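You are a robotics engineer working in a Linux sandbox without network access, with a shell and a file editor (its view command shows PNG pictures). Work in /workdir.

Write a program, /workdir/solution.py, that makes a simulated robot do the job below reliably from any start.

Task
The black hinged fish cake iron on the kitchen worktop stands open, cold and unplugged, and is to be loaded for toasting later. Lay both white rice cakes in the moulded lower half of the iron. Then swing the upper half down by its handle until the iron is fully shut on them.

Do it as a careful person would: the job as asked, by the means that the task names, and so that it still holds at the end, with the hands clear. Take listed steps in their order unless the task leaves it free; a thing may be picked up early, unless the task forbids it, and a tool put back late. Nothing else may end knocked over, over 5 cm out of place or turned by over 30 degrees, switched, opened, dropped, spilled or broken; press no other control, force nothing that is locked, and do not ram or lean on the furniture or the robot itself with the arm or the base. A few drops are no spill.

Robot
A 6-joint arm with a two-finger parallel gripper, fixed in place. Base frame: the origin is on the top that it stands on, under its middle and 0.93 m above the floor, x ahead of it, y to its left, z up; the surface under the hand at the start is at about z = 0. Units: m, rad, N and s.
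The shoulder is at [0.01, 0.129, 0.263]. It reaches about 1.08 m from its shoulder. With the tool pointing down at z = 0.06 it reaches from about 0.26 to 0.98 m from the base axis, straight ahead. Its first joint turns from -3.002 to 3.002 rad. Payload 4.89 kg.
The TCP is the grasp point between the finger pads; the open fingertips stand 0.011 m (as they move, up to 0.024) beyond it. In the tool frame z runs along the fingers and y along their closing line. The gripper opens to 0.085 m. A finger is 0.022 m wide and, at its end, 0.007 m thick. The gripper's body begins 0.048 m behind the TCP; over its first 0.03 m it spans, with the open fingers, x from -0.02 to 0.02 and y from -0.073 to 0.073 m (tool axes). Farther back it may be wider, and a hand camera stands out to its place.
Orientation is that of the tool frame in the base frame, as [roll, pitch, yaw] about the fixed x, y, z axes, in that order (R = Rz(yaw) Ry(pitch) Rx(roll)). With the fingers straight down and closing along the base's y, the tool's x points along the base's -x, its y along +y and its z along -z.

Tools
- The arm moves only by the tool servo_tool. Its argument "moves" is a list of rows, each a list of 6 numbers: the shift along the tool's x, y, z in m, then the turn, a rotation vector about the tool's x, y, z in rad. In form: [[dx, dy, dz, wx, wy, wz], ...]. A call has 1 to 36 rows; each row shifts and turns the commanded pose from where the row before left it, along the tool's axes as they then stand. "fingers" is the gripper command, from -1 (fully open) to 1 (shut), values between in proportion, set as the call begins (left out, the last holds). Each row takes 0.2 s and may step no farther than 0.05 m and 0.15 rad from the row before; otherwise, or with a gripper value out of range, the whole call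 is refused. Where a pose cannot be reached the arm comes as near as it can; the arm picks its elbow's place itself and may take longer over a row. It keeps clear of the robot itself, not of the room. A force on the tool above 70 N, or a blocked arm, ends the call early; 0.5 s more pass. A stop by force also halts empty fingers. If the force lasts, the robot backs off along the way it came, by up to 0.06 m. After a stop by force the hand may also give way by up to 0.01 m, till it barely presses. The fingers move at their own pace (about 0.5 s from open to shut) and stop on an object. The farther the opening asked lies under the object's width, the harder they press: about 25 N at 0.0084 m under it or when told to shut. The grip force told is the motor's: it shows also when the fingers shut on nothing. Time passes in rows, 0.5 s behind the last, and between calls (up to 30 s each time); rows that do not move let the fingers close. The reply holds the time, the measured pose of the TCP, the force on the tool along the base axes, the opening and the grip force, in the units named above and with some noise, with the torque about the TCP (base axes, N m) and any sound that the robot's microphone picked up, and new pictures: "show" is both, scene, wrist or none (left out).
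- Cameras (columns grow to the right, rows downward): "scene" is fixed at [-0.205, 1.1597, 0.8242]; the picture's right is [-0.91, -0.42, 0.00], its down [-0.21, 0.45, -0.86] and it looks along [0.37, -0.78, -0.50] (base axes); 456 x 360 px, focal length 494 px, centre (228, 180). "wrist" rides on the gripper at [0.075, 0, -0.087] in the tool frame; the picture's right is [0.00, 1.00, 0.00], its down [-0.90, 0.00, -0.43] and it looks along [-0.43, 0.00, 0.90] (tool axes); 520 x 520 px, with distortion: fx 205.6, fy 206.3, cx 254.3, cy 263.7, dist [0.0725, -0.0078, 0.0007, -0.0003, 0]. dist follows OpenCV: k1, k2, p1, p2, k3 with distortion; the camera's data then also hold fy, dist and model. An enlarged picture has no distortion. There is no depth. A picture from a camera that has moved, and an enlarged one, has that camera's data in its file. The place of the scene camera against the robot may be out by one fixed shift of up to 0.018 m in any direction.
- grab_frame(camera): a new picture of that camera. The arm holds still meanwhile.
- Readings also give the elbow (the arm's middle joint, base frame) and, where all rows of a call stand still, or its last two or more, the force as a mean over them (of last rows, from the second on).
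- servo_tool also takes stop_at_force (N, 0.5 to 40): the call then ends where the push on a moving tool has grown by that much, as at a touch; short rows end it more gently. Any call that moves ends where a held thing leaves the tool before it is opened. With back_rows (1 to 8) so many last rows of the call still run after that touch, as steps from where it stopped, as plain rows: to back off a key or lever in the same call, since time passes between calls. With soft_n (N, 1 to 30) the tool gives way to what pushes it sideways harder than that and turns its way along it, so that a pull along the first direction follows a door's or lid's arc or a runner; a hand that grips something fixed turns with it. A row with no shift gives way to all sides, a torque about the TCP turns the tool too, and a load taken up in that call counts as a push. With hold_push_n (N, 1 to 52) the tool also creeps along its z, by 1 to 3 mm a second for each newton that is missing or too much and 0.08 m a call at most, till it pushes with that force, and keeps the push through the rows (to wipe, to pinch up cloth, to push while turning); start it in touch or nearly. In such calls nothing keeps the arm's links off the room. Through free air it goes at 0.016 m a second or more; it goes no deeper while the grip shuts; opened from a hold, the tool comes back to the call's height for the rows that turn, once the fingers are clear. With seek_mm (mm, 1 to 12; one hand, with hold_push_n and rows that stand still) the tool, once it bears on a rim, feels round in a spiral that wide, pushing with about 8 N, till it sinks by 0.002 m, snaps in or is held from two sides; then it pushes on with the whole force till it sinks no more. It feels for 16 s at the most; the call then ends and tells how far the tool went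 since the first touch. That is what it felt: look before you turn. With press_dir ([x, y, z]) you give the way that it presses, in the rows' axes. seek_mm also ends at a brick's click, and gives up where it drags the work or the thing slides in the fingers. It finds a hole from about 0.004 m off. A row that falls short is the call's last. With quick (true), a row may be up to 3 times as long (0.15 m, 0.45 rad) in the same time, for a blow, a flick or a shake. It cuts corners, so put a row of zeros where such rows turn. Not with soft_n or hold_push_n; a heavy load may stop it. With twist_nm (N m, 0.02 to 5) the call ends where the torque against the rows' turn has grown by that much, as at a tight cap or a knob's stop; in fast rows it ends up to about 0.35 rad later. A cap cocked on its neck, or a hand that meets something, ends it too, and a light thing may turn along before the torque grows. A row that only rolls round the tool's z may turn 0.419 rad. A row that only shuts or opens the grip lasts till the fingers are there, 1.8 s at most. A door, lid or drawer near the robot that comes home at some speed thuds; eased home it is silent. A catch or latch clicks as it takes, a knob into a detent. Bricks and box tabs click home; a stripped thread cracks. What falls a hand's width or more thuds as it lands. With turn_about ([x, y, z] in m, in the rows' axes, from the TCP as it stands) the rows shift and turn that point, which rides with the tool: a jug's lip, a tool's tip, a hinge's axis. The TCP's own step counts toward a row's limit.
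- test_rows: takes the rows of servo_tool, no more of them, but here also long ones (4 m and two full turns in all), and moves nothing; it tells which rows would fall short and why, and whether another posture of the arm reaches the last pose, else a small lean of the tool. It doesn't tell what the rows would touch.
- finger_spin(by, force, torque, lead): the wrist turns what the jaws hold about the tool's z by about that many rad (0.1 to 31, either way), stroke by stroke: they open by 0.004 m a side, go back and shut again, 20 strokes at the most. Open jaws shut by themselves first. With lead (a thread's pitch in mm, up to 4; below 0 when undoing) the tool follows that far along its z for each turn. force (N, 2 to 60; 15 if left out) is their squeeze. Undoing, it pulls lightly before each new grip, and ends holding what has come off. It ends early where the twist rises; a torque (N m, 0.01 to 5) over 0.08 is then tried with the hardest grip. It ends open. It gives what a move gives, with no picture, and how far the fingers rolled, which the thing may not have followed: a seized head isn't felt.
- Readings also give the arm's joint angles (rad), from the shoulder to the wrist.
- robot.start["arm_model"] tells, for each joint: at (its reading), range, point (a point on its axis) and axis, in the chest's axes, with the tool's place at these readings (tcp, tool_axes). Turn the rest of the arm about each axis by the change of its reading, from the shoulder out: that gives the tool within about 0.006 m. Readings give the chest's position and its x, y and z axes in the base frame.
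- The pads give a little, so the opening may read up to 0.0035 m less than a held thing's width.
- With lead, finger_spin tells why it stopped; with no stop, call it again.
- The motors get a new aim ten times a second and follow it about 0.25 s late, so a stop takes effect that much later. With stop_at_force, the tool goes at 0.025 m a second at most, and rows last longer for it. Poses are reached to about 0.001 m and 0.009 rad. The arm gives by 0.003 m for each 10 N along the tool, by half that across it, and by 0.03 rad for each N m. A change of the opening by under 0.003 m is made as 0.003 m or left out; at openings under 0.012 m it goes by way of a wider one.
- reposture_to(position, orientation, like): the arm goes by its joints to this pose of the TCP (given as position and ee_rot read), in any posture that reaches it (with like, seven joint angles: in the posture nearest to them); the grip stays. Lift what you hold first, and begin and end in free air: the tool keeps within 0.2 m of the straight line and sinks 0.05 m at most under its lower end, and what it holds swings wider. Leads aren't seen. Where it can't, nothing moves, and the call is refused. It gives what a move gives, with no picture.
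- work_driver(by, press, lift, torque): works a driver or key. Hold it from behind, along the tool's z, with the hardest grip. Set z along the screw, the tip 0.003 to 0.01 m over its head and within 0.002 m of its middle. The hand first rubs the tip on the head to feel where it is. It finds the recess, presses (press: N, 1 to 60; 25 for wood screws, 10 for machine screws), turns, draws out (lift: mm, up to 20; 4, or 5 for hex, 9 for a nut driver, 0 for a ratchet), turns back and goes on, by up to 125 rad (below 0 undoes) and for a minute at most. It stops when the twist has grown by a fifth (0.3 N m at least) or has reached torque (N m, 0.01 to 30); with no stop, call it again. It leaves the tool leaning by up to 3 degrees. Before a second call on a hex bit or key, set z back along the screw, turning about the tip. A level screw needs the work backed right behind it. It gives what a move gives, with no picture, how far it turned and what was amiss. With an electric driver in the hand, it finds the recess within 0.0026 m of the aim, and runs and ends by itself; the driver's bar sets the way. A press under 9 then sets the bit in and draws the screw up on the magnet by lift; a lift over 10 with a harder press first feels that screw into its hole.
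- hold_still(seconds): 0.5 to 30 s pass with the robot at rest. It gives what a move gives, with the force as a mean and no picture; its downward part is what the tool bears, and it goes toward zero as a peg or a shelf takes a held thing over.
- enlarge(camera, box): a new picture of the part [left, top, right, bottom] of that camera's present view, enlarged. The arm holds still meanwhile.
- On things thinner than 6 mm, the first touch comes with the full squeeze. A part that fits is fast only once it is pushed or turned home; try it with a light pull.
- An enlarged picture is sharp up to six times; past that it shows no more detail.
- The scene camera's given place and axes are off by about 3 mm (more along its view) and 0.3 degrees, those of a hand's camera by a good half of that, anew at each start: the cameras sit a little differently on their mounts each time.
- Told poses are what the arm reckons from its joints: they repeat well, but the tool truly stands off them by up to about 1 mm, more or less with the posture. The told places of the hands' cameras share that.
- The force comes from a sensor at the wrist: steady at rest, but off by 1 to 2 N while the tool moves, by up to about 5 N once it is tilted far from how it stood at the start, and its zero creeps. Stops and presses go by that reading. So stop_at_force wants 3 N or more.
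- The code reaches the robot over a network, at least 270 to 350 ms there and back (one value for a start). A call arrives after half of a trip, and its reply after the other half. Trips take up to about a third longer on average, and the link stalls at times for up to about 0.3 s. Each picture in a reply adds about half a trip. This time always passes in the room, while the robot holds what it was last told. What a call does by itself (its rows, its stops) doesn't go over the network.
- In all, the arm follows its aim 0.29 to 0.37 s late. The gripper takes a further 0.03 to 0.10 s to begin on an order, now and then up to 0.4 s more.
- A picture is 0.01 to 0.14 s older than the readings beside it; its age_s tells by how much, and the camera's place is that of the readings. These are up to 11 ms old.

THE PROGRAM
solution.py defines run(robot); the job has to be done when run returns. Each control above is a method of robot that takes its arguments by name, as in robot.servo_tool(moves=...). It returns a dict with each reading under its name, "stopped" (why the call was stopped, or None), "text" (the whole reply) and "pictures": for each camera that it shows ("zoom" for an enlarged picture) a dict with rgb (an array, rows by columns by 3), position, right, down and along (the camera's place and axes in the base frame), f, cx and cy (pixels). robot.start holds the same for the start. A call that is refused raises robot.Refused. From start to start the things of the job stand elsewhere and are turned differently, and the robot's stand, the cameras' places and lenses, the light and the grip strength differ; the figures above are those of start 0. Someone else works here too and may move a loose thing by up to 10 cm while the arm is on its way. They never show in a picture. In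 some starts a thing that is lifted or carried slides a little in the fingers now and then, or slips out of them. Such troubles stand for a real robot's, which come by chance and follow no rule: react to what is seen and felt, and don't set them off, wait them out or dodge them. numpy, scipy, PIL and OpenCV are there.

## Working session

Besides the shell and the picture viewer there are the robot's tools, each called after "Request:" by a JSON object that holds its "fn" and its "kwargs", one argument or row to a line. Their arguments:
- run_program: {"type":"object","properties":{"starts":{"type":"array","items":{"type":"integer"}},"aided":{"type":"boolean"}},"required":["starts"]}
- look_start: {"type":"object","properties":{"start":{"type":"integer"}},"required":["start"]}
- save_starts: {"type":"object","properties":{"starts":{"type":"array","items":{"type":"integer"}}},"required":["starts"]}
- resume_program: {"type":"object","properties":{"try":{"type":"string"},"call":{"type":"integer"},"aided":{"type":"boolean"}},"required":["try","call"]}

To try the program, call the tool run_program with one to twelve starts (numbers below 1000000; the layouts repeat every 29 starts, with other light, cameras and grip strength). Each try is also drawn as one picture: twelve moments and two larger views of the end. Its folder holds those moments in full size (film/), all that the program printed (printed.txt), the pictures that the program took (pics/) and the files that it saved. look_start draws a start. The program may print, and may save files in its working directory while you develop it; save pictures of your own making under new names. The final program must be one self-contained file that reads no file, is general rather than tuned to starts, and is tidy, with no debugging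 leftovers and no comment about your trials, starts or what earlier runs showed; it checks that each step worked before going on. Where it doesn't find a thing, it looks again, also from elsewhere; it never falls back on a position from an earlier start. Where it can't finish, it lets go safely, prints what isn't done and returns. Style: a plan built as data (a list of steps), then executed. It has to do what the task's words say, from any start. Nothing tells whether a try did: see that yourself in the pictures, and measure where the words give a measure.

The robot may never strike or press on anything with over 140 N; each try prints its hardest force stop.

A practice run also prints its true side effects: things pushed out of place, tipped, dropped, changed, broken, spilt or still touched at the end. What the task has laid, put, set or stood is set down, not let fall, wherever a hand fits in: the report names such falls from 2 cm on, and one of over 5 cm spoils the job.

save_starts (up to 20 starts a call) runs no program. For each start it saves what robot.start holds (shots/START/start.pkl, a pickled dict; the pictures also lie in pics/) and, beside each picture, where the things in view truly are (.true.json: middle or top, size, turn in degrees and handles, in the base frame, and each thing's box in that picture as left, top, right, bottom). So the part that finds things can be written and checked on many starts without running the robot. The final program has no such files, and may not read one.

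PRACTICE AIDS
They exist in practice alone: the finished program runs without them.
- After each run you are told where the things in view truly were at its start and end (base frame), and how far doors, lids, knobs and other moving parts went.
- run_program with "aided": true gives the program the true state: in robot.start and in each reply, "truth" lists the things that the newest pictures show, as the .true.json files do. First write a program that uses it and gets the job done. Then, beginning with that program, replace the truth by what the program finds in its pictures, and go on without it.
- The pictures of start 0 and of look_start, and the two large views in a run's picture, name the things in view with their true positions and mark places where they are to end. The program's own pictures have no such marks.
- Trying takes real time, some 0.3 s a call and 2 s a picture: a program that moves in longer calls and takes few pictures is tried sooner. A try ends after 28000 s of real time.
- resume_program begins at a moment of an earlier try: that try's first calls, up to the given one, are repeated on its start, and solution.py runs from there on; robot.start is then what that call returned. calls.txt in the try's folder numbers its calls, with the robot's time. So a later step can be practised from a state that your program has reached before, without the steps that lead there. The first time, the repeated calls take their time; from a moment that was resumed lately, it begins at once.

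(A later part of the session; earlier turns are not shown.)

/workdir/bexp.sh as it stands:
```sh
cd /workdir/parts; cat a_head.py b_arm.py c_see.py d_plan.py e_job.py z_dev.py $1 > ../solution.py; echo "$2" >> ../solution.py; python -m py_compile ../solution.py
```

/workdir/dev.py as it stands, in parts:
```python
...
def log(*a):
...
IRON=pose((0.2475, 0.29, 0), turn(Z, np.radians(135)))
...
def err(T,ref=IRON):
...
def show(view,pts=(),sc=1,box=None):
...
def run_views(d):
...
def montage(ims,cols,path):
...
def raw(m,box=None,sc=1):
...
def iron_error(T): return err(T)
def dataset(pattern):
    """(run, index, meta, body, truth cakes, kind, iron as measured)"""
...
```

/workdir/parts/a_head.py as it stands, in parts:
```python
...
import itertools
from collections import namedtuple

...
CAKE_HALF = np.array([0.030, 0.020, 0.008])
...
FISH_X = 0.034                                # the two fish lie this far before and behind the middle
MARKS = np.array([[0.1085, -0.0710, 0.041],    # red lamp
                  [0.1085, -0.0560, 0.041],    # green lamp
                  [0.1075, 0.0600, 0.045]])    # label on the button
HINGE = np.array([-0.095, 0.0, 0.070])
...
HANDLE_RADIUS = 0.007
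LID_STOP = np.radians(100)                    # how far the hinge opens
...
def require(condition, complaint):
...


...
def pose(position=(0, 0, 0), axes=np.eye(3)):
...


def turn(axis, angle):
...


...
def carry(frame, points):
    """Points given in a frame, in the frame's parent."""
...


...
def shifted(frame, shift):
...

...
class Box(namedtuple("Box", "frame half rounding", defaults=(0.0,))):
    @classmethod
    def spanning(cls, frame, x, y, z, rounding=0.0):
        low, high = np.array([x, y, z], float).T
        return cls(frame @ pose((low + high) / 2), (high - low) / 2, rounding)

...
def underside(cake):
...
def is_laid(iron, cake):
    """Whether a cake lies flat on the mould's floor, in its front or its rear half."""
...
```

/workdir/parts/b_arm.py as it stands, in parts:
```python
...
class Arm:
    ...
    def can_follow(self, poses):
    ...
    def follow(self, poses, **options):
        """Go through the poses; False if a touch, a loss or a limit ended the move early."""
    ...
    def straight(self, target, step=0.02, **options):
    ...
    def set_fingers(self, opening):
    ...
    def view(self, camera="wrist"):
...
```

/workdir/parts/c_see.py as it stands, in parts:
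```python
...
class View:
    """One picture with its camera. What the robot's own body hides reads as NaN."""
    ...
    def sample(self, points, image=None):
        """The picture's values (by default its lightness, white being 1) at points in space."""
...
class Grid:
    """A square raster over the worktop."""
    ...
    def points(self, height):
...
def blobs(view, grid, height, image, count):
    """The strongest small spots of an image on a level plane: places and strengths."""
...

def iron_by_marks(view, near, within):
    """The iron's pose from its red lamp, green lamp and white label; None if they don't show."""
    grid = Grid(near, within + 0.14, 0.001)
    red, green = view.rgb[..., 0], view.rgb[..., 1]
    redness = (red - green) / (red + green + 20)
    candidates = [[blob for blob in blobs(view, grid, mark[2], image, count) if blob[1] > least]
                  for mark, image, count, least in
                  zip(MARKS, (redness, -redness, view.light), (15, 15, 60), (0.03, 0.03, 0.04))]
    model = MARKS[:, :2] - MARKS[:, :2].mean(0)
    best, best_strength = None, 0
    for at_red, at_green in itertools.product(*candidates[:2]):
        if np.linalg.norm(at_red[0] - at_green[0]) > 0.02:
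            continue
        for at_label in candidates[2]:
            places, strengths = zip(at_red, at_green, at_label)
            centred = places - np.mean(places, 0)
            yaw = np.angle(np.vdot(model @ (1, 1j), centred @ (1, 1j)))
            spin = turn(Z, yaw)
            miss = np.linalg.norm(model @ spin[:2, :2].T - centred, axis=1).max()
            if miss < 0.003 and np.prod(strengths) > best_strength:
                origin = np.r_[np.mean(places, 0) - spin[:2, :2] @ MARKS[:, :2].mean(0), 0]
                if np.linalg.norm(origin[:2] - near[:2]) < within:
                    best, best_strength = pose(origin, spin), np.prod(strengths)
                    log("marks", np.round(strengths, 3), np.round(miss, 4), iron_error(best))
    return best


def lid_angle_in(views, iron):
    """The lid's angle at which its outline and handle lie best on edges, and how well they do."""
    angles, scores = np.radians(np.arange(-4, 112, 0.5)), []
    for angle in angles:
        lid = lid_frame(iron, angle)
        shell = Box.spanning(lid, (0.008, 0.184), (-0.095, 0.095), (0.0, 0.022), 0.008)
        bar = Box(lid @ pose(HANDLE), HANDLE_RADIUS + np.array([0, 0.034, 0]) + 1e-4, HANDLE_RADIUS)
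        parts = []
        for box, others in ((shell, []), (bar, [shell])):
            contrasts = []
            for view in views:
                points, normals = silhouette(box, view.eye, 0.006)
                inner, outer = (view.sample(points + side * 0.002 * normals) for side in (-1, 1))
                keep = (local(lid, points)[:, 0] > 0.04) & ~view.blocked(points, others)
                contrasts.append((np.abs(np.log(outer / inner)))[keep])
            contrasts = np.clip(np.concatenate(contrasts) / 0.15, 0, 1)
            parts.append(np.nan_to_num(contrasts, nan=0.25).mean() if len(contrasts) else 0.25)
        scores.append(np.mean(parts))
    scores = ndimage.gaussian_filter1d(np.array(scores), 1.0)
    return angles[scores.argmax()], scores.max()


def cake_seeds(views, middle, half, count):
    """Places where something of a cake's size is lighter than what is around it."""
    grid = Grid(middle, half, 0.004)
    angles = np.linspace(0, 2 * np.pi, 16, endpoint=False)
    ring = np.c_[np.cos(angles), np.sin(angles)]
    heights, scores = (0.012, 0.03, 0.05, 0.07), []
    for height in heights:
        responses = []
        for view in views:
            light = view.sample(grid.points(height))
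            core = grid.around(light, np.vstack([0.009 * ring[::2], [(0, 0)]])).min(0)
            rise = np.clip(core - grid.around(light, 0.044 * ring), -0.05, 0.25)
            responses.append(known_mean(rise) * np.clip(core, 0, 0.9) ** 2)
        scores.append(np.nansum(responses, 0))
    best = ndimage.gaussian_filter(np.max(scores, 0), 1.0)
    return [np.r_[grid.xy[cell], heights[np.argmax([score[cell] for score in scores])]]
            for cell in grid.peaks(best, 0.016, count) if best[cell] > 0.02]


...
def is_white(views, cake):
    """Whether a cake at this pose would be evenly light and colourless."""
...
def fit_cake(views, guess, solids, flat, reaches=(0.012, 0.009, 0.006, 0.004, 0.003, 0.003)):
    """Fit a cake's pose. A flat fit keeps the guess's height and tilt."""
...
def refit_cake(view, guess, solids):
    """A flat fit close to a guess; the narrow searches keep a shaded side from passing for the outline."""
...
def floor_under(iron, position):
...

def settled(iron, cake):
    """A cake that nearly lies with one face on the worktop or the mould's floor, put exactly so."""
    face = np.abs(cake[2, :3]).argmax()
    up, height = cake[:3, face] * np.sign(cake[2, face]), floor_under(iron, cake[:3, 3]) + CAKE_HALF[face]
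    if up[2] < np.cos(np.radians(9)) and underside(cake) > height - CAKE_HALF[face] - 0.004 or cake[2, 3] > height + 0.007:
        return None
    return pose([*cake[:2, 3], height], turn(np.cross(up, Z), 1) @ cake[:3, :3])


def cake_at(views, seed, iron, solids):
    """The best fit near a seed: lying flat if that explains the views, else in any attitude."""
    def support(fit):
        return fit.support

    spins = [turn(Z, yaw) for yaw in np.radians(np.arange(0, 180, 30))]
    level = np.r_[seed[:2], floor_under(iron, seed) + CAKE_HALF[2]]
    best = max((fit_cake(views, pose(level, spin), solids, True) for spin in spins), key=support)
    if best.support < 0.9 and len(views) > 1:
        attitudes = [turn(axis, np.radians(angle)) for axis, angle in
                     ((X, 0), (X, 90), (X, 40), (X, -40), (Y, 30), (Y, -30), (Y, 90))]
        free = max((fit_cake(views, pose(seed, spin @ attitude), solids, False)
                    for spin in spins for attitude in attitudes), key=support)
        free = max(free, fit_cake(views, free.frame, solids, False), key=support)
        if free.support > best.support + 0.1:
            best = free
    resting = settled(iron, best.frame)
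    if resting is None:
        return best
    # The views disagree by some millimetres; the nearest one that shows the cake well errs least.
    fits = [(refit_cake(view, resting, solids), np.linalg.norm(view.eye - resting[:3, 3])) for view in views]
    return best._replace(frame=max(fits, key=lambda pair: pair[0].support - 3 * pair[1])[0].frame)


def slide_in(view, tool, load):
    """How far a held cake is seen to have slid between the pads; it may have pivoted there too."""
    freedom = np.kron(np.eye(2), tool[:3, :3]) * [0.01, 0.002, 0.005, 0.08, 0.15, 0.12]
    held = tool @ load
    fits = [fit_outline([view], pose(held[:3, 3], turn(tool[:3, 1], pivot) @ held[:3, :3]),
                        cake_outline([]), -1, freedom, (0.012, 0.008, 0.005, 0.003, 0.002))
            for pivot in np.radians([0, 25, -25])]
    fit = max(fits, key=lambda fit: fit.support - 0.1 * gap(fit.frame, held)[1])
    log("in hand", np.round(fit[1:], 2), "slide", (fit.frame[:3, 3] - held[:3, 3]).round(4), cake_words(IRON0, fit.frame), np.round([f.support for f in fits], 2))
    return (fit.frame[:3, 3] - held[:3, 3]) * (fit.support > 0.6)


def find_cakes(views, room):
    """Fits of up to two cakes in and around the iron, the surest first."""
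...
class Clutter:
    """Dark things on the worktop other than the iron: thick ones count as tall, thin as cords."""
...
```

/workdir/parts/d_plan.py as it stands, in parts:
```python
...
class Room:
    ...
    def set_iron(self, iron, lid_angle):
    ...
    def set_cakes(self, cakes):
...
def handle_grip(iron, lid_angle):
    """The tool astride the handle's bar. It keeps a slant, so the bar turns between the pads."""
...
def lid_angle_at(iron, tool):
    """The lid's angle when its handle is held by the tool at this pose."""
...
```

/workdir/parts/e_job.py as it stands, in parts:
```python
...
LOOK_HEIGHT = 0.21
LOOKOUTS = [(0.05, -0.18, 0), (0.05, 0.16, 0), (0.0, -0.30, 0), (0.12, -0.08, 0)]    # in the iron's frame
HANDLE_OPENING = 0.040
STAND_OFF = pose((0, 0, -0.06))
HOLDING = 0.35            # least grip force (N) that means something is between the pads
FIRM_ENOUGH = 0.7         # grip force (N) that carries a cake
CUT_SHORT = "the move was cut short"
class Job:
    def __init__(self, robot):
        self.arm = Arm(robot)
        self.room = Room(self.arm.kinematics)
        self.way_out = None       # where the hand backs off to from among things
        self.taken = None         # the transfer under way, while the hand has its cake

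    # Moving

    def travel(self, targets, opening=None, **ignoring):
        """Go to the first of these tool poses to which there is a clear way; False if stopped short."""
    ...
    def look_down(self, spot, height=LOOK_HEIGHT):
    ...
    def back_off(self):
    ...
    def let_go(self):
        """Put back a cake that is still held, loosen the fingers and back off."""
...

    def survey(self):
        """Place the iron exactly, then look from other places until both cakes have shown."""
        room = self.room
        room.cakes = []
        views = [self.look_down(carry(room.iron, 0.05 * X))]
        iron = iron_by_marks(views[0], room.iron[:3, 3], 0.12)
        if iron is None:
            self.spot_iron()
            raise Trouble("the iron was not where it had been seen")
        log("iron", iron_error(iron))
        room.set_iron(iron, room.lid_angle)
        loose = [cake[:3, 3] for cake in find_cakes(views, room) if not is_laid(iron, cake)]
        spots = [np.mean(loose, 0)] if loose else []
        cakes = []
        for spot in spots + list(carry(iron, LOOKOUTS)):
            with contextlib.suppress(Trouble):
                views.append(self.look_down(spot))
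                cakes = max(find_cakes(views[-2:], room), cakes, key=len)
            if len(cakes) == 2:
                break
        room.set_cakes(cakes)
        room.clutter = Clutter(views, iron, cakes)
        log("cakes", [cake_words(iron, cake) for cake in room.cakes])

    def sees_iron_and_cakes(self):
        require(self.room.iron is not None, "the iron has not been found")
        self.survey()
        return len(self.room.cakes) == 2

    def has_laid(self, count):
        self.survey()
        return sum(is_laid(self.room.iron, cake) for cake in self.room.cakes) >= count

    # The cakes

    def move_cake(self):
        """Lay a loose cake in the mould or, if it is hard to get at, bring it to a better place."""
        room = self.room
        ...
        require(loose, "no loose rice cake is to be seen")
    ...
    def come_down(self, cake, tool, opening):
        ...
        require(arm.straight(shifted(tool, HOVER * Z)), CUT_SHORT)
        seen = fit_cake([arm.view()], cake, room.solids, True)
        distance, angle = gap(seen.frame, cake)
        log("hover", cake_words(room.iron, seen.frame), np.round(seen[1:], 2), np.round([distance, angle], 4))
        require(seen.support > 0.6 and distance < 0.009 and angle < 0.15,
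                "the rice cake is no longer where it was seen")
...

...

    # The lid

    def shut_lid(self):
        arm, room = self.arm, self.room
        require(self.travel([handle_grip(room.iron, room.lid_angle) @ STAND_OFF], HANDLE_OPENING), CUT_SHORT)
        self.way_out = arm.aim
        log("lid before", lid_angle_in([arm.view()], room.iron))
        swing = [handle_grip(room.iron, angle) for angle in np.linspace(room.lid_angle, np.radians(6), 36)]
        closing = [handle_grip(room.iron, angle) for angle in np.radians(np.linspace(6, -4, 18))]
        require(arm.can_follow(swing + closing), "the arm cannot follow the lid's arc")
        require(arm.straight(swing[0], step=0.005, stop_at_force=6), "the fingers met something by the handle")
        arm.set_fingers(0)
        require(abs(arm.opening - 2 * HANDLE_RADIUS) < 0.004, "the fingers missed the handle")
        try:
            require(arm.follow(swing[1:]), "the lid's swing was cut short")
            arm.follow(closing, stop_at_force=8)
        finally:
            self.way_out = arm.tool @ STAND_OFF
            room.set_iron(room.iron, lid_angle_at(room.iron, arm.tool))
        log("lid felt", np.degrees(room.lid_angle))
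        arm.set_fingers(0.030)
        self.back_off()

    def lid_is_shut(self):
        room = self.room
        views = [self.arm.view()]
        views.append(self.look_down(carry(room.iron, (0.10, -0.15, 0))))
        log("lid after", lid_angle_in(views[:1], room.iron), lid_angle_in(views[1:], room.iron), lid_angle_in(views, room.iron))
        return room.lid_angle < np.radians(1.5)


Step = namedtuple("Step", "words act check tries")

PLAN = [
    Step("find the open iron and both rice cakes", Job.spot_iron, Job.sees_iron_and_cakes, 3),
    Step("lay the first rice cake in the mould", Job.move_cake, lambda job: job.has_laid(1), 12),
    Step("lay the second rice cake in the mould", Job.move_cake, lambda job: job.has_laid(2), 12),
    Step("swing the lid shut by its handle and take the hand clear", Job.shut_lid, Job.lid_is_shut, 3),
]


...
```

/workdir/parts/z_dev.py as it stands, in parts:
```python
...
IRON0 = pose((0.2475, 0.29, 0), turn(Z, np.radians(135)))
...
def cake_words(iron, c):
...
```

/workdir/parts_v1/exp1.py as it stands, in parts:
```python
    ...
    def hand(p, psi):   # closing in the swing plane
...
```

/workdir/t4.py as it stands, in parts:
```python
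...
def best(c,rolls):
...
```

```bash
cd /workdir && python - <<'E'
p='/workdir/parts/c_see.py';s=open(p).read()
old=s[s.index("def settled("):s.index("def cake_at(")]
new='''def settled(iron, cake):
    """A fitted cake levelled if it is nearly level, and put on the floor that it nearly touches."""
    face = np.abs(cake[2, :3]).argmax()
    up = cake[:3, face] * np.sign(cake[2, face])
    if up[2] > np.cos(np.radians(9)):
        cake = pose(cake[:3, 3], turn(np.cross(up, Z), 1) @ cake[:3, :3])
    aloft = underside(cake) - floor_under(iron, cake[:3, 3])
    return shifted(cake, -aloft * Z) if aloft < 0.007 else cake


'''
s=s.replace(old,new)
s=s.replace('''    resting = settled(iron, best.frame)
    if resting is None:
        return best
    # The views disagree by some millimetres; the nearest one that shows the cake well errs least.
''','''    # The views disagree by some millimetres; the nearest one that shows the cake well errs least.
    resting = settled(iron, best.frame)
''')
open(p,'w').write(s)
E
python t19.py
cat > t20.py <<'E'
from dev import *
import re
D=[d for d in dataset('runs/0*') if d['kind']=='A']
print(len(D))
def cands(view, near, within):
    grid = Grid(near, within + 0.14, 0.001)
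    red, green = view.rgb[..., 0], view.rgb[..., 1]
    redness = (red - green) / (red + green + 20)
    candidates = [[blob for blob in blobs(view, grid, mark[2], image, count) if blob[1] > least]
                  for mark, image, count, least in
                  zip(MARKS, (redness, -redness, view.light), (15, 15, 60), (0.03, 0.03, 0.04))]
    model = MARKS[:, :2] - MARKS[:, :2].mean(0);out=[]
    for at_red, at_green in itertools.product(*candidates[:2]):
        if np.linalg.norm(at_red[0] - at_green[0]) > 0.02: continue
        for at_label in candidates[2]:
            places, strengths = zip(at_red, at_green, at_label)
            centred = places - np.mean(places, 0)
            yaw = np.angle(np.vdot(model @ (1, 1j), centred @ (1, 1j)))
            spin = turn(Z, yaw)
            miss = np.linalg.norm(model @ spin[:2, :2].T - centred, axis=1).max()
            origin = np.r_[np.mean(places, 0) - spin[:2, :2] @ MARKS[:, :2].mean(0), 0]
            if miss<0.003 and np.linalg.norm(origin[:2] - near[:2]) < within: out.append((np.round(strengths,2),round(miss*1000,1),err(pose(origin,spin))))
    return out
G=[]
for d in D:
    c=cands(View(d['meta'],d['body']),IRON[:3,3],0.12)
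    good=[x for x in c if abs(x[2][2])<3]
    if good: G.append([*good[0][0],good[0][1]])
    if len(c)!=1 or not good: print(d['run'],d['k'],c)
print(np.percentile(G,[0,10,50,90,100],axis=0))
E
python t20.py | cut -c1-330 | tail -30
```

```text
66
runs/009_start12 12 0.9s ['[-0.9 -0.7  0. ] yaw-0 tilt0/0 s1.00', '[-4.8  1.  12.7] yaw-7 tilt25/0 s0.94'] [([0.267, 0.27, 0.046], -89.0, 0), ([0.224, 0.314, 0.046], 45.0, 0)]
runs/012_start41 12 1.4s ['[-2.1  2.9  2.2] yaw-1 tilt25/21 s1.00', '[-2.   2.1  0. ] yaw-0 tilt0/0 s1.00'] [([0.296, 0.284, 0.056], -80.0, 21), ([0.224, 0.315, 0.046], 45.0, 0)]
runs/012_start41 15 1.3s ['[-1.5  1.2  0. ] yaw-0 tilt0/0 s1.00', '[ 0.   0.7 -1.7] yaw0 tilt14/17 s1.00'] [([0.295, 0.279, 0.056], -84.0, 17), ([0.224, 0.315, 0.046], 45.0, 0)]
[ 1.5627  3.7553 13.6072]
94
runs/009_start7 4 [(array([0.12, 0.12, 0.17]), np.float64(0.9), array([-1.6,  1.1,  0.4])), (array([0.04, 0.04, 0.1 ]), np.float64(2.8), array([ 35.2,  -7.5, 168.9]))]
runs/012_start27 8 [(array([0.11, 0.12, 0.18]), np.float64(2.3), array([-2.5,  0.7,  0.4])), (array([0.03, 0.03, 0.09]), np.float64(1.0), array([ 38.5, -45.6, 136.3])), (array([0.03, 0.03, 0.09]), np.float64(2.4), array([ -7.7, -49.4, 114.6]))]
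runs/012_start40 11 [(array([0.12, 0.11, 0.16]), np.float64(1.3), array([-2.2,  1.4,  0.3])), (array([0.03, 0.04, 0.1 ]), np.float64(2.8), array([ 40.8, -26.7, 158. ]))]
runs/012_start41 19 [(array([0.12, 0.12, 0.17]), np.float64(0.1), array([ 1.5, -0.2,  0.1])), (array([0.03, 0.03, 0.1 ]), np.float64(2.9), array([ 12.7, -48.2, 108.3]))]
runs/012_start6 28 [(array([0.12, 0.13, 0.15]), np.float64(0.9), array([-2.8, -0.5,  0.3])), (array([0.04, 0.03, 0.05]), np.float64(2.9), array([ -74. ,  -92.7, -124.9]))]
[[0.11 0.11 0.14 0.1 ]
 [0.11 0.11 0.15 0.2 ]
 [0.12 0.12 0.16 1.1 ]
 [0.13 0.13 0.17 1.77]
 [0.13 0.14 0.18 2.3 ]]
```

```bash
cd /workdir && grep -h "^marks\|^iron \|^spotted" runs/012_start41/log.txt | head -20; python - <<'E'
p='/workdir/parts/c_see.py';s=open(p).read()
old=s[s.index("def cake_at("):s.index("def slide_in(")]
new='''def reconciled(views, cake, solids):
    """A fit to each view by itself, as they disagree by millimetres. The nearest good one errs least."""
    fits = [refit_cake(view, cake, solids) for view in views]
    _, supports, seen = zip(*fits)
    distances = np.linalg.norm([view.eye - cake[:3, 3] for view in views], axis=1)
    return fits[np.argmax(supports - 3 * distances)]._replace(support=np.dot(supports, seen) / max(sum(seen), 0.1))


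def cake_at(views, seed, iron, solids):
    """The best fit near a seed: lying flat if that explains the views, else in any attitude."""
    def best_from(guesses, flat):
        fits = [fit_cake(views, guess, solids, flat) for guess in guesses]
        return max(fits, key=lambda fit: fit.support).frame

    spins = [turn(Z, yaw) for yaw in np.radians(np.arange(0, 180, 30))]
    level = np.r_[seed[:2], floor_under(iron, seed) + CAKE_HALF[2]]
    lying = reconciled(views, best_from([pose(level, spin) for spin in spins], True), solids)
    if lying.support > 0.92 or len(views) == 1:
        return lying
    attitudes = [turn(axis, np.radians(angle)) for axis, angle in
                 ((X, 0), (X, 90), (X, 40), (X, -40), (Y, 30), (Y, -30), (Y, 90))]
    rough = best_from([pose(seed, spin @ attitude) for spin in spins for attitude in attitudes], False)
    free = reconciled(views, settled(iron, best_from([rough], False)), solids)
    return free if free.support > lying.support + 0.08 else lying


'''
s=s.replace(old,new)
open(p,'w').write(s)
E
python t19.py
```

```text
marks [0.115 0.119 0.185] 0.0001 [2.6 2.1 0.1]
spotted [2.6 2.1 0.1] ((0.05235987755982989), np.float32(0.69909513))
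marks [0.116 0.112 0.165] 0.0004 [ 1.4 -0.4  0. ]
iron [ 1.4 -0.4  0. ]
marks [0.116 0.122 0.177] 0.0025 [ -9.4 -25.9  12.4]
iron [ -9.4 -25.9  12.4]
marks [0.113 0.113 0.163] 0.0002 [1.3 0.4 0.1]
iron [1.3 0.4 0.1]
marks [0.114 0.128 0.17 ] 0.0003 [ 1.4 -0.3  0.2]
iron [ 1.4 -0.3  0.2]
marks [0.118 0.121 0.173] 0.0001 [ 1.5 -0.2  0.1]
iron [ 1.5 -0.2  0.1]
66
[1.5385 3.6012 5.0719]
```

```bash
cd /workdir && grep -n "VIEW\|^iron" runs/012_start41/log.txt | head -16; python - <<'E'
from dev import *
vs=run_views('runs/012_start41')
ims=[]
for k in (4,8):
    v=View(*vs[k]);g=Grid((0.04,0),0.16,0.0005)
    P=carry(IRON,g.points(0.045))
    im=np.dstack([v.sample(P,v.rgb[...,c]) for c in (2,1,0)]);im=(255*(np.nan_to_num(im)/255)**0.6).astype(np.uint8);ims.append(im)
montage(ims,2,'my/t20.png')
E
```

```text
1:VIEW 0
3:VIEW 1
5:VIEW 2
6:VIEW 3
10:VIEW 4
13:iron [ 1.4 -0.4  0. ]
17:VIEW 5
25:VIEW 6
32:VIEW 7
39:VIEW 8
42:iron [ -9.4 -25.9  12.4]
46:VIEW 9
54:VIEW 10
61:VIEW 11
71:VIEW 12
74:iron [1.3 0.4 0.1]
```

View /workdir/my/t20.png

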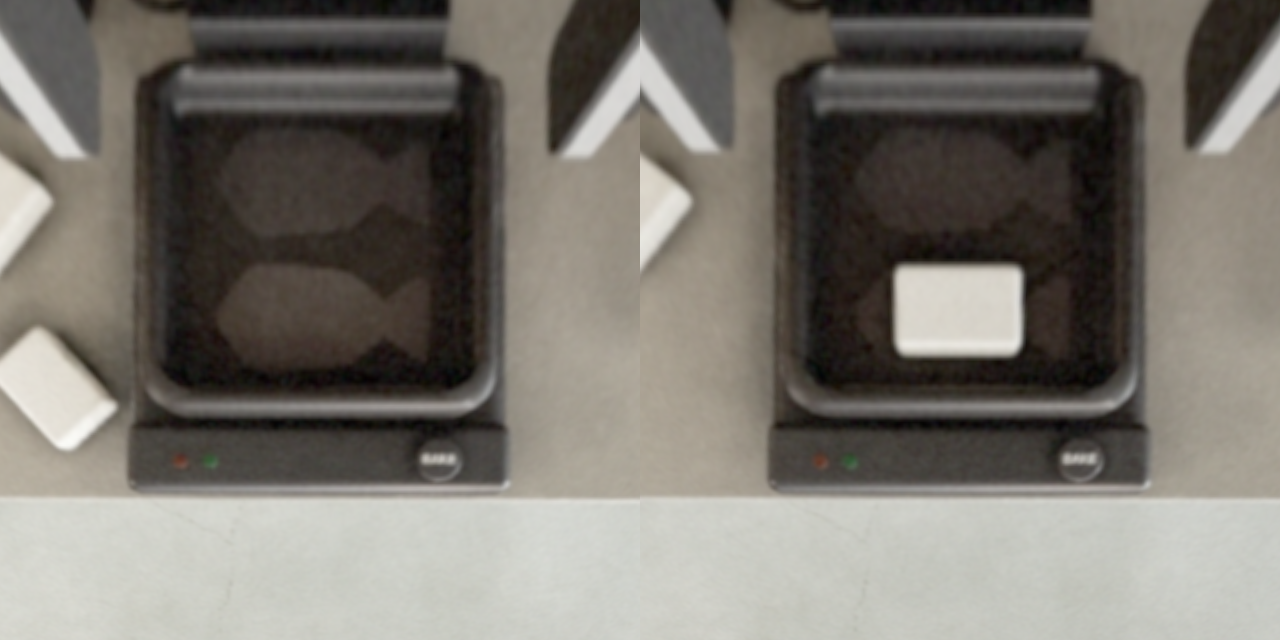

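```bash
cd /workdir && python - <<'E'
p='/workdir/parts/c_see.py';s=open(p).read()
old=s[s.index("def iron_by_marks("):s.index("def lid_angle_in(")]
new='''def iron_by_marks(view, near, within):
    """The iron's pose from its red lamp, green lamp and white label; None if they don't show."""
    grid = Grid(near, within + 0.14, 0.001)
    red, green = view.rgb[..., 0], view.rgb[..., 1]
    redness = (red - green) / (red + green + 20)
    candidates = [[blob for blob in blobs(view, grid, mark[2], image, count) if blob[1] > 0.03]
                  for mark, image, count in zip(MARKS, (redness, -redness, view.light ** 2), (15, 15, 80))]
    model = MARKS[:, :2] @ (1, 1j)
    centred = model - model.mean()
    best, best_score = None, 0
    for at_red, at_green in itertools.product(*candidates[:2]):
        for at_label in candidates[2] if np.linalg.norm(at_red[0] - at_green[0]) < 0.02 else []:
            places, strengths = zip(at_red, at_green, at_label)
            places = np.dot(places, (1, 1j))
            gain = np.vdot(centred, places) / np.vdot(centred, centred)
            miss = np.abs(places - places.mean() - gain * centred).max()
            origin = places.mean() - gain / abs(gain) * model.mean()
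            score = np.prod(strengths) * np.exp(-(miss / 0.001) ** 2)
            fits = miss < 0.0015 and abs(abs(gain) - 1) < 0.04 and abs(origin - complex(*near[:2])) < within
            if fits and score > best_score:
                best, best_score = pose((origin.real, origin.imag, 0), turn(Z, np.angle(gain))), score
            if fits: log("marks", np.round(strengths, 3), round(miss * 1000, 2), round(abs(gain), 3), iron_error(pose((origin.real, origin.imag, 0), turn(Z, np.angle(gain)))))
    return best


'''
s=s.replace(old,new)
open(p,'w').write(s)
E
cat > t20.py <<'E'
from dev import *
import dev
D=[d for d in dataset('runs/0*') if d['kind']=='A']
L=[];dev.log=lambda *a:L.append(a[1:])
rng=np.random.default_rng(0);G=[]
for d in D:
  v=View(d['meta'],d['body'])
  for k in range(2):
    L.clear();r=iron_by_marks(v,IRON[:3,3]+rng.normal(0,0.004,3),0.12)
    good=[x for x in L if abs(x[3][2])<3]
    if good: G.append([*good[0][0],good[0][1],good[0][2]])
    if len(L)!=1 or not good: print(d['run'],d['k'],None if r is None else err(r),L)
print(np.percentile(G,[0,10,50,90,100],axis=0))
# start zooms
G=[]
for run in sorted(glob.glob('runs/0*')):
    if not os.path.exists(run+'/views.pkl'): continue
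    for k,(m,b) in enumerate(run_views(run)[:4]):
        if k in(2,3) and m.get('f',0)>300:
            L.clear();r=iron_by_marks(View(m,b),IRON[:3,3]+rng.normal(0,0.004,3),0.07)
            good=[x for x in L if abs(x[3][2])<3]
            if good: G.append([*good[0][0],good[0][1],good[0][2]])
            if len(L)!=1 or not good: print(run,k,None if r is None else err(r),L)
print(np.percentile(G,[0,10,50,90,100],axis=0))
E
python t20.py | sed 's/np.float64//g; s/array//g' | cut -c1-260 | tail -60
```

```text
runs/012_start27 8 [-2.5  0.8  0.4] [(([0.112, 0.116, 0.186]), (0.07), (0.972), ([-2.5,  0.8,  0.4])), (([0.031, 0.031, 0.08 ]), (0.93), (0.994), ([ 38.6, -45.6, 136.3]))]
runs/012_start27 8 [-2.5  0.8  0.4] [(([0.112, 0.116, 0.185]), (0.07), (0.972), ([-2.5,  0.8,  0.4])), (([0.031, 0.03 , 0.08 ]), (0.97), (0.997), ([ 38.9, -45.6, 136.5]))]
runs/012_start27 11 [-2.5  0.9  0.3] [(([0.119, 0.117, 0.164]), (0.18), (0.973), ([-2.5,  0.9,  0.3])), (([0.119, 0.117, 0.117]), (1.42), (1.03), ([ 11.4,  22.4, -10.4]))]
runs/012_start27 11 [-2.5  0.9  0.4] [(([0.119, 0.117, 0.165]), (0.18), (0.973), ([-2.5,  0.9,  0.4])), (([0.119, 0.117, 0.117]), (1.43), (1.032), ([ 11.3,  22.4, -10.3]))]
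[[0.109  0.108  0.139  0.01   0.971 ]
 [0.1147 0.113  0.1547 0.05   0.9787]
 [0.12   0.122  0.1755 0.135  0.986 ]
 [0.126  0.132  0.189  0.21   1.001 ]
 [0.132  0.141  0.194  0.31   1.003 ]]
[[0.11   0.107  0.162  0.03   0.964 ]
 [0.1115 0.108  0.174  0.06   0.9715]
 [0.1245 0.1285 0.2165 0.14   0.9835]
 [0.13   0.14   0.2425 0.245  0.997 ]
 [0.142  0.15   0.257  0.7    1.003 ]]
```

```bash
cd /workdir && cat > t21.py <<'E'
from dev import *
import dev
D=[d for d in dataset('runs/0*') if d['kind']=='A']
L=[];dev.log=lambda *a:L.append(a[1:])
R={}
for d in D:
    s=d['run'].split('start')[1]
    if s in R: continue
    L.clear();r=iron_by_marks(View(d['meta'],d['body']),IRON[:3,3],0.12)
    good=[x for x in L if abs(x[3][2])<3][0]
    R[s]=[good[2],good[1],*good[3]];print(s,np.array(R[s]))
print(np.mean(list(R.values()),0),np.std(list(R.values()),0))
E
python t21.py
```

```text
0 [ 0.992  0.15   0.8   -0.4   -0.   ]
1 [ 0.996  0.15  -0.3   -2.4    0.5  ]
11 [ 0.979  0.13  -2.5   -1.9    0.2  ]
12 [ 0.997  0.16  -0.2    0.7    0.2  ]
2 [ 0.98  0.16 -0.4   4.6   0.3 ]
21 [ 0.997  0.15  -1.6    0.7    0.2  ]
7 [ 0.988  0.17  -1.6    1.2    0.3  ]
20 [ 1.    0.24  0.7  -0.2   0.2 ]
23 [ 0.979  0.12  -1.2   -0.6    0.2  ]
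24 [ 1.003  0.04   0.    -2.     0.3  ]
27 [ 0.976  0.17  -2.5    1.     0.3  ]
30 [ 0.987  0.07  -0.1    1.1    0.3  ]
40 [ 0.983  0.26  -2.4    1.2    0.2  ]
41 [ 0.996  0.09   1.4   -0.3   -0.   ]
6 [ 0.986  0.11  -3.1   -0.4    0.3  ]
3 [ 0.984  0.16   1.2   -1.3    0.4  ]
[ 0.9889  0.1456 -0.7375  0.0625  0.2437] [0.0082 0.0536 1.382  1.6401 0.1223]
```

```bash
cd /workdir && python - <<'E'
p='/workdir/parts/a_head.py';s=open(p).read()
s=s.replace("[[0.1085, -0.0710, 0.041],","[[0.1082, -0.0703, 0.041],").replace("[0.1085, -0.0560, 0.041],","[0.1082, -0.0555, 0.041],").replace("[0.1075, 0.0600, 0.045]]","[0.1067, 0.0593, 0.045]]")
open(p,'w').write(s)
E
python t21.py | tail -1
cat > t22.py <<'E'
from dev import *
import re
D=dataset('runs/009*')+dataset('runs/012*')+dataset('runs/017*')
seen=set()
for a,b in zip(D,D[1:]):
    if a['kind']=='A' and a['run']==b['run'] and a['run'] not in seen:
        seen.add(a['run']);va,vb=[View(d['meta'],d['body']) for d in(a,b)]
        print(a['run'],'open',[f"{np.degrees(x):.0f}/{s:.2f}" for x,s in (lid_angle_in(v,a['iron']) for v in([va],[vb],[va,vb]))])
E
python t22.py; grep -h "lid before\|lid after" runs/0*/log.txt | sed 's/np.float32//g' | python -c "
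import sys,re,numpy as np
for l in sys.stdin:
    n=[float(x) for x in re.findall(r'-?\d+\.\d+(?:e-?\d+)?',l)];print(l[:10],[f'{np.degrees(a):.1f}/{s:.2f}' for a,s in zip(n[::2],n[1::2])])"
```

```text
[ 0.9994  0.115  -0.1812  0.35    0.0125] [0.0083 0.0478 1.3961 1.6325 0.1317]
runs/009_start1 open ['14/0.70', '2/0.59', '14/0.58']
runs/009_start11 open ['13/0.67', '-2/0.58', '14/0.56']
runs/009_start12 open ['15/0.69', '2/0.57', '15/0.57']
runs/009_start2 open ['15/0.65', '-4/0.57', '14/0.49']
runs/009_start21 open ['14/0.67', '-4/0.58', '14/0.52']
runs/009_start7 open ['15/0.67', '-2/0.67', '14/0.54']
runs/012_start20 open ['15/0.69', '-4/0.69', '-4/0.55']
runs/012_start23 open ['15/0.67', '4/0.61', '6/0.55']
runs/012_start24 open ['14/0.67', '-4/0.67', '14/0.55']
runs/012_start27 open ['14/0.66', '2/0.58', '6/0.53']
runs/012_start30 open ['14/0.71', '-4/0.59', '14/0.58']
runs/012_start40 open ['14/0.66', '-2/0.58', '15/0.55']
runs/012_start41 open ['14/0.70', '2/0.59', '14/0.57']
runs/012_start6 open ['14/0.66', '-4/0.58', '14/0.51']
runs/017_start11 open ['14/0.67', '0/0.58', '14/0.56']
runs/017_start27 open ['15/0.66', '2/0.58', '6/0.53']
runs/017_start3 open ['13/0.70', '0/0.60', '13/0.58']
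lid before ['100.5/0.77']
lid after  ['2.0/0.80', '1.5/0.76', '2.0/0.77']
lid before ['98.5/0.78']
lid after  ['1.0/0.82', '-4.0/0.79', '-4.0/0.77']
lid before ['99.0/0.80']
lid after  ['2.0/0.78', '-4.0/0.79', '-4.0/0.75']
lid before ['100.5/0.82']
lid after  ['-1.5/0.76', '2.5/0.76', '2.0/0.75']
lid before ['95.0/0.78']
lid after  ['-1.5/0.79', '-4.0/0.79', '2.0/0.76']
lid before ['98.0/0.80']
lid after  ['1.5/0.78', '2.5/0.79', '2.0/0.78']
lid before ['105.0/0.75']
lid after  ['2.0/0.77', '4.0/0.82', '2.5/0.77']
lid before ['95.0/0.77']
lid after  ['2.0/0.79', '2.5/0.79', '2.0/0.77']
lid before ['99.5/0.81']
lid after  ['-2.0/0.74', '-1.5/0.74', '-2.0/0.72']
lid before ['100.0/0.77']
lid after  ['2.0/0.78', '2.5/0.75', '2.0/0.75']
lid before ['100.5/0.76']
lid after  ['2.0/0.78', '2.5/0.85', '2.0/0.82']
lid before ['99.0/0.76']
lid after  ['1.5/0.82', '-4.0/0.82', '-3.0/0.77']
lid before ['99.5/0.82']
lid after  ['-2.5/0.79', '-1.5/0.74', '-2.0/0.75']
lid before ['99.5/0.76']
lid after  ['1.5/0.81', '-1.0/0.76', '-1.0/0.74']
```

```bash
cd /workdir && cat > parts/exp6.py <<'E'


def run(robot):
    job = Job(robot); arm = job.arm; room = job.room
    room.set_iron(IRON0, LID_STOP)
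    for to in (85, 60, 25):
        job.travel([handle_grip(room.iron, room.lid_angle) @ STAND_OFF], HANDLE_OPENING)
        swing = [handle_grip(room.iron, a) for a in np.linspace(room.lid_angle, np.radians(to), 12)]
        arm.straight(swing[0], step=0.005, stop_at_force=6)
        arm.set_fingers(0)
        print("opening", arm.opening)
        if arm.opening < 0.01:
            arm.set_fingers(0.03); arm.straight(arm.tool @ STAND_OFF); break
        arm.follow(swing[1:])
        r = robot.hold_still(seconds=1); print(to, r["wrist_force"])
        room.set_iron(room.iron, lid_angle_at(room.iron, arm.tool))
        arm.set_fingers(0.03)
        arm.straight(arm.tool @ STAND_OFF)
        print(arm.reading["text"][-200:])
        r = robot.hold_still(seconds=3)
        t = robot.grab_frame(camera="scene")["truth"]
        t = t.get("things", t) if isinstance(t, dict) else t
        print([x for x in t if x["name"] == "fish cake iron lid"])
E
sh bexp.sh exp6.py ""
```

```text
(no output)
```

Request:
{"fn": "run_program", "kwargs": {
  "starts": [3],
  "aided": true
}}

```text
start 3: the program ran to its end; ended at 54 s after 26 calls; force stops 0; side effects: none; picture: runs/018_start3/film.png
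truly, at the start (base frame, m): rice cake middle [0.326, 0.46, 0.008], turned 173.0 degrees; fish cake iron top [0.247, 0.29, 0.038], turned -135.0 degrees; rice cake middle [0.388, 0.384, 0.008], turned -28.0 degrees; fish cake iron lid middle [0.333, 0.205, 0.168], turned to 100.0 degrees (shut 0.0, open 100.0)
truly, at the end (base frame, m): rice cake middle [0.326, 0.46, 0.008], turned 173.0 degrees; rice cake middle [0.388, 0.384, 0.008], turned -28.0 degrees; fish cake iron lid middle [0.243, 0.294, 0.078], turned to -0.0 degrees (shut 0.0, open 100.0); fish cake iron bake button middle [0.129, 0.323, 0.042], slid to -0.0 (shut 0.0, open 0.003); fish cake iron middle [0.24, 0.297, 0.035], turned -135.0 degrees; kettle lid middle [0.504, 0.306, 0.174], turned -135.0 degrees; fish cake iron cord middle [0.4, 0.215, 0.03]; toaster oven door middle [0.364, 0.05, 0.123], turned to -0.0 degrees (shut 0.0, open 88.0); electric kettle middle [0.5, 0.302, 0.092], turned -135.0 degrees; fish cake iron plug middle [0.445, 0.177, 0.015], turned -135.0 degrees; kettle base middle [0.504, 0.306, 0.006], turned -135.0 degrees; kettle base cord middle [0.516, 0.418, 0.008]; electric kettle switch middle [0.556, 0.358, 0.029], turned to 0.1 degrees (shut 0.0, open 18.0); toaster oven heat dial middle [0.228, -0.074, 0.16], turned to 0.0 degrees (shut 0.0, open 210.0)
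truly, parts that move: fish cake iron lid turns from 0 (shut) to 100 (open) degrees: 100 at the start, -0 to 100 on the way, -0 at the end; toaster oven door turns from 0 (shut) to 88 (open) degrees: -0 at the start, -0 to -0 on the way, -0 at the end; toaster oven heat dial turns from 0 (shut) to 210 (open) degrees: 0 at the start, 0 to 0 on the way, 0 at the end; fish cake iron bake button slides from 0 (shut) to 3 (open) mm: -0 at the start, -0 to -0 on the way, -0 at the end; electric kettle switch turns from 0 (shut) to 18 (open) degrees: 0.1 at the start, 0.1 to 0.1 on the way, 0.1 at the end; toaster oven timer dial turns from 0 (shut) to 270 (open) degrees: 0 at the start, 0 to 0 on the way, 0 at the end; toaster oven crumb tray slides from 0 (shut) to 150 (open) mm: 0 at the start, 0 to 0 on the way, 0 at the end
opening 0.0136
85 [1.4, -0.9, 2.9]
0.382]
elbow: [0.0419, -0.0119, 0.688]
joints allow a turn about the tool's z of: [2.618, -3.316]
chest position: [-0.0, 0.0001, 0.2631]
chest axes: [[1.0, 0.0, 0.0], [0.0, 1.0, 0.0], [0.0, 0.0, 1.0]]
[{'name': 'fish cake iron lid', 'centre': [0.314, 0.223, 0.171], 'handles': [[0.309, 0.228, 0.29]], 'moves': 'turns', 'axis': [0.71, 0.71, 0.0], 'pivot': [0.315, 0.223, 0.07], 'now': 84.8, 'shut_open': [0.0, 100.0]}]
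opening 0.0136
60 [2.8, 0.7, -0.4]
w: [0.0749, 0.049, 0.6852]
joints allow a turn about the tool's z of: [2.269, -3.665]
chest position: [-0.0, 0.0001, 0.2631]
chest axes: [[1.0, 0.0, 0.0], [0.0, 1.0, 0.0], [0.0, 0.0, 1.0]]
heard: thud
[{'name': 'fish cake iron lid', 'centre': [0.243, 0.294, 0.078], 'handles': [[0.159, 0.379, 0.082]], 'moves': 'turns', 'axis': [0.71, 0.71, 0.0], 'pivot': [0.314, 0.223, 0.07], 'now': -0.0, 'shut_open': [0.0, 100.0]}]
opening 0.0
```

```bash
cd /workdir && python - <<'E'
from dev import *
vs=run_views('runs/017_start3');print(len(vs))
montage([raw(vs[k][0]) for k in(-3,-2,-1)],3,'my/t22.png')
E
```

```text
24
```

View /workdir/my/t22.png

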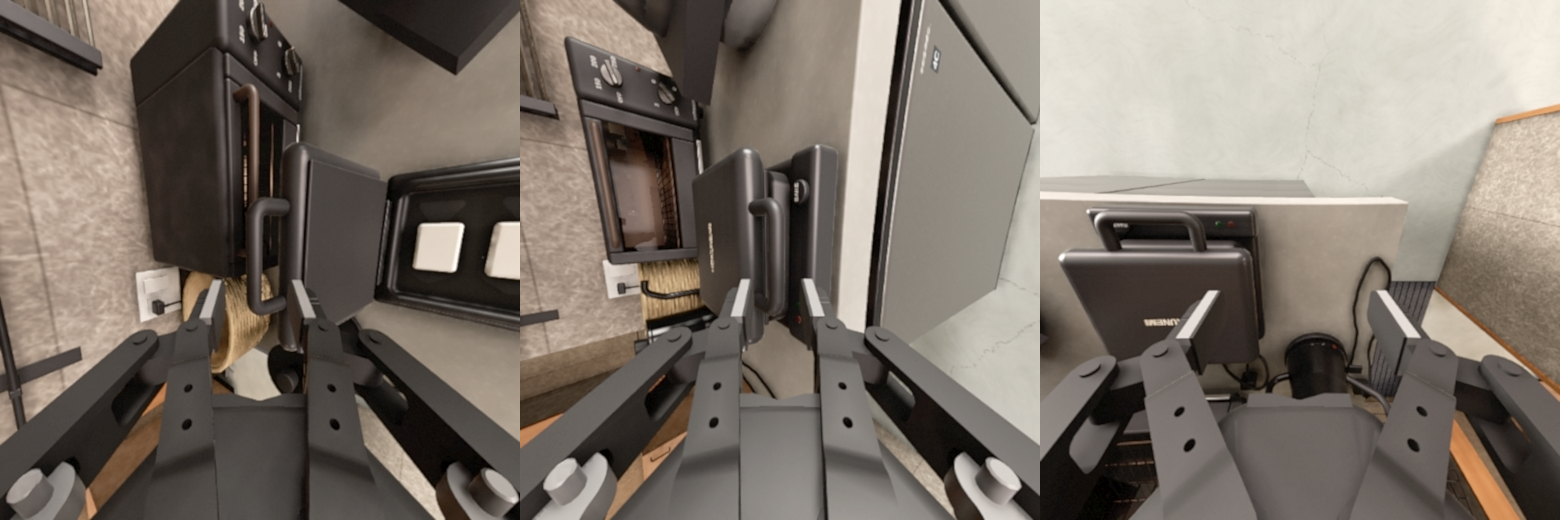

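```bash
cd /workdir && python - <<'E'
p='/workdir/parts/c_see.py';s=open(p).read()
s=s.replace(s[s.index("def lid_angle_in("):s.index("def cake_seeds(")],"")
open(p,'w').write(s)
p='/workdir/parts/a_head.py';s=open(p).read()
s=s.replace("def spanning(cls, frame, x, y, z, rounding=0.0):","def spanning(cls, frame, x, y, z):").replace("(high - low) / 2, rounding)","(high - low) / 2)")
s=s.replace("from collections import namedtuple","from collections import Counter, namedtuple")
open(p,'w').write(s)
p='/workdir/parts/e_job.py';s=open(p).read()
s=s.replace(s[s.index("    def survey(self):"):s.index("    # The cakes")],'''    def survey(self):
        """Place the iron exactly, then look from other places until both cakes have shown well."""
        room = self.room
        room.cakes = []
        require(room.iron is not None, "the iron has not been found")
        views = [self.look_down(carry(room.iron, OVER_MOULD))]
        iron = iron_by_marks(views[0], room.iron[:3, 3], 0.12)
        require(iron is not None, "the iron is no longer where it was seen")
        log("iron", iron_error(iron))
        room.set_iron(iron, room.lid_angle)
        loose = [fit.frame[:3, 3] for fit in find_cakes(views, room) if not is_laid(iron, fit.frame)]
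        spots = [np.mean(loose, 0)] if loose else []
        fits = []
        for spot in spots + list(carry(iron, LOOKOUTS)):
            with contextlib.suppress(Trouble):
                views.append(self.look_down(spot))
                fits = max(find_cakes(views[-2:], room), fits, key=lambda found: sum(fit.support for fit in found))
            if sum(fit.support > 0.68 for fit in fits) == 2:
                break
        room.set_cakes([fit.frame for fit in fits])
        room.clutter = Clutter(views, iron, room.cakes)
        log("cakes", [cake_words(iron, cake) for cake in room.cakes], [round(f.support, 2) for f in fits])

    def laid(self):
        return sum(is_laid(self.room.iron, cake) for cake in self.room.cakes)

''')
s=s.replace('''        seen = fit_cake([arm.view()], cake, room.solids, True)
''','''        seen = refit_cake(arm.view(), cake, room.solids)
''').replace("require(seen.support > 0.6 and","require(seen.support > 0.45 and")
s=s.replace(s[s.index("    # The lid"):],'''    # The lid

    def swing_lid(self, to, step, **options):
        """Take the held handle along its arc; False if stopped short."""
        arm, room = self.arm, self.room
        angles = np.linspace(room.lid_angle, to, int(abs(to - room.lid_angle) / step) + 2)
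        try:
            return arm.follow([handle_grip(room.iron, angle) for angle in angles[1:]], **options)
        finally:
            room.set_iron(room.iron, lid_angle_at(room.iron, arm.tool))
            self.way_out = arm.tool @ STAND_OFF

    def shut_lid(self):
        arm, room = self.arm, self.room
        arc = [handle_grip(room.iron, angle) for angle in np.linspace(room.lid_angle, PAST_SHUT, 30)]
        require(self.travel([arc[0] @ STAND_OFF], HANDLE_OPENING), CUT_SHORT)
        self.way_out = arm.aim
        if room.lid_angle > STAYS_OPEN:
            lights = arm.view().sample(np.array(room.cakes)[:, :3, 3])
            log("stand-off", lights)
            require(not (lights < 0.55).any(), "a rice cake is no longer where it was laid")
        require(arm.can_follow(arc), "the arm cannot follow the lid's arc")
        require(arm.straight(arc[0], step=0.005, stop_at_force=6), "the fingers met something by the handle")
        arm.set_fingers(0)
        require(abs(arm.opening - 2 * HANDLE_RADIUS) < 0.004, "the fingers missed the handle")
        if self.swing_lid(np.radians(6), np.radians(2.7)):
            self.swing_lid(PAST_SHUT, np.radians(0.6), stop_at_force=8)
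        log("lid felt", np.degrees(room.lid_angle))
        if room.lid_angle > SHUT and arm.opening > HANDLE_RADIUS:
            print("  trouble: the lid does not shut; opening it again so that it cannot fall")
            self.swing_lid(LID_STOP - SHUT, np.radians(2.7))
        arm.set_fingers(0.030)
        self.back_off()

    def look_at_lid(self):
        """The lid is shut if the hand felt it close and it still hides the cakes."""
        room = self.room
        if room.lid_angle < STAYS_OPEN:
            view = self.look_down(carry(room.iron, OVER_MOULD))
            hidden = not any(is_white([view], cake) for cake in room.cakes)
            self.shut = hidden and room.lid_angle < SHUT
            room.set_iron(room.iron, 0.0 if hidden else LID_STOP)
        if room.lid_angle > STAYS_OPEN:
            self.survey()


Step = namedtuple("Step", "words act look done tries")

PLAN = [
    Step("find the iron and the rice cakes",
         Job.spot_iron, Job.survey, lambda job: len(job.room.cakes) > 0, 5),
    Step("lay the first rice cake in the mould",
         Job.move_cake, Job.survey, lambda job: job.laid() >= 1, 12),
    Step("lay the second rice cake in the mould",
         Job.move_cake, Job.survey, lambda job: job.laid() >= 2, 12),
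    Step("swing the lid shut by its handle and take the hand clear",
         Job.shut_lid, Job.look_at_lid, lambda job: job.shut, 4),
]


def attempt(job, work):
    """Do a piece of work; if it runs into trouble, say so and free the hand."""
    try:
        work(job)
    except (Trouble, job.arm.robot.Refused) as trouble:
        print(f"  trouble: {trouble}")
        log("TROUBLE", trouble)
        with contextlib.suppress(Trouble, job.arm.robot.Refused):
            job.let_go()


def run(robot):
    """Work on the first step of the plan that is not seen to be done, until none is left."""
    job, tries = Job(robot), Counter()
    while left := [step for step in PLAN if not step.done(job)]:
        step = left[0]
        if tries[step] == step.tries:
            print("NOT done: " + "; ".join(step.words for step in left))
            return
        tries[step] += 1
        attempt(job, step.act)
        attempt(job, step.look)
        if step.done(job):
            print(f"done: {step.words}")
''')
s=s.replace('''LOOKOUTS = [(0.05, -0.18, 0), (0.05, 0.16, 0), (0.0, -0.30, 0), (0.12, -0.08, 0)]    # in the iron's frame
''','''OVER_MOULD = (0.05, 0, 0)                     # places to look down on, in the iron's frame
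LOOKOUTS = [(0.05, -0.18, 0), (0.05, 0.16, 0), (0.0, -0.30, 0), (0.12, -0.08, 0)]
''')
s=s.replace('''HOLDING = 0.35''','''STAYS_OPEN, SHUT, PAST_SHUT = np.radians([80, 1.5, -4])    # angles of the lid
HOLDING = 0.35''')
s=s.replace('''        self.taken = None         # the transfer under way, while the hand has its cake
''','''        self.taken = None         # the transfer under way, while the hand has its cake
        self.shut = False
''')
open(p,'w').write(s)
E
sh build.sh; python -V
```

```text
Python 3.13.15
```

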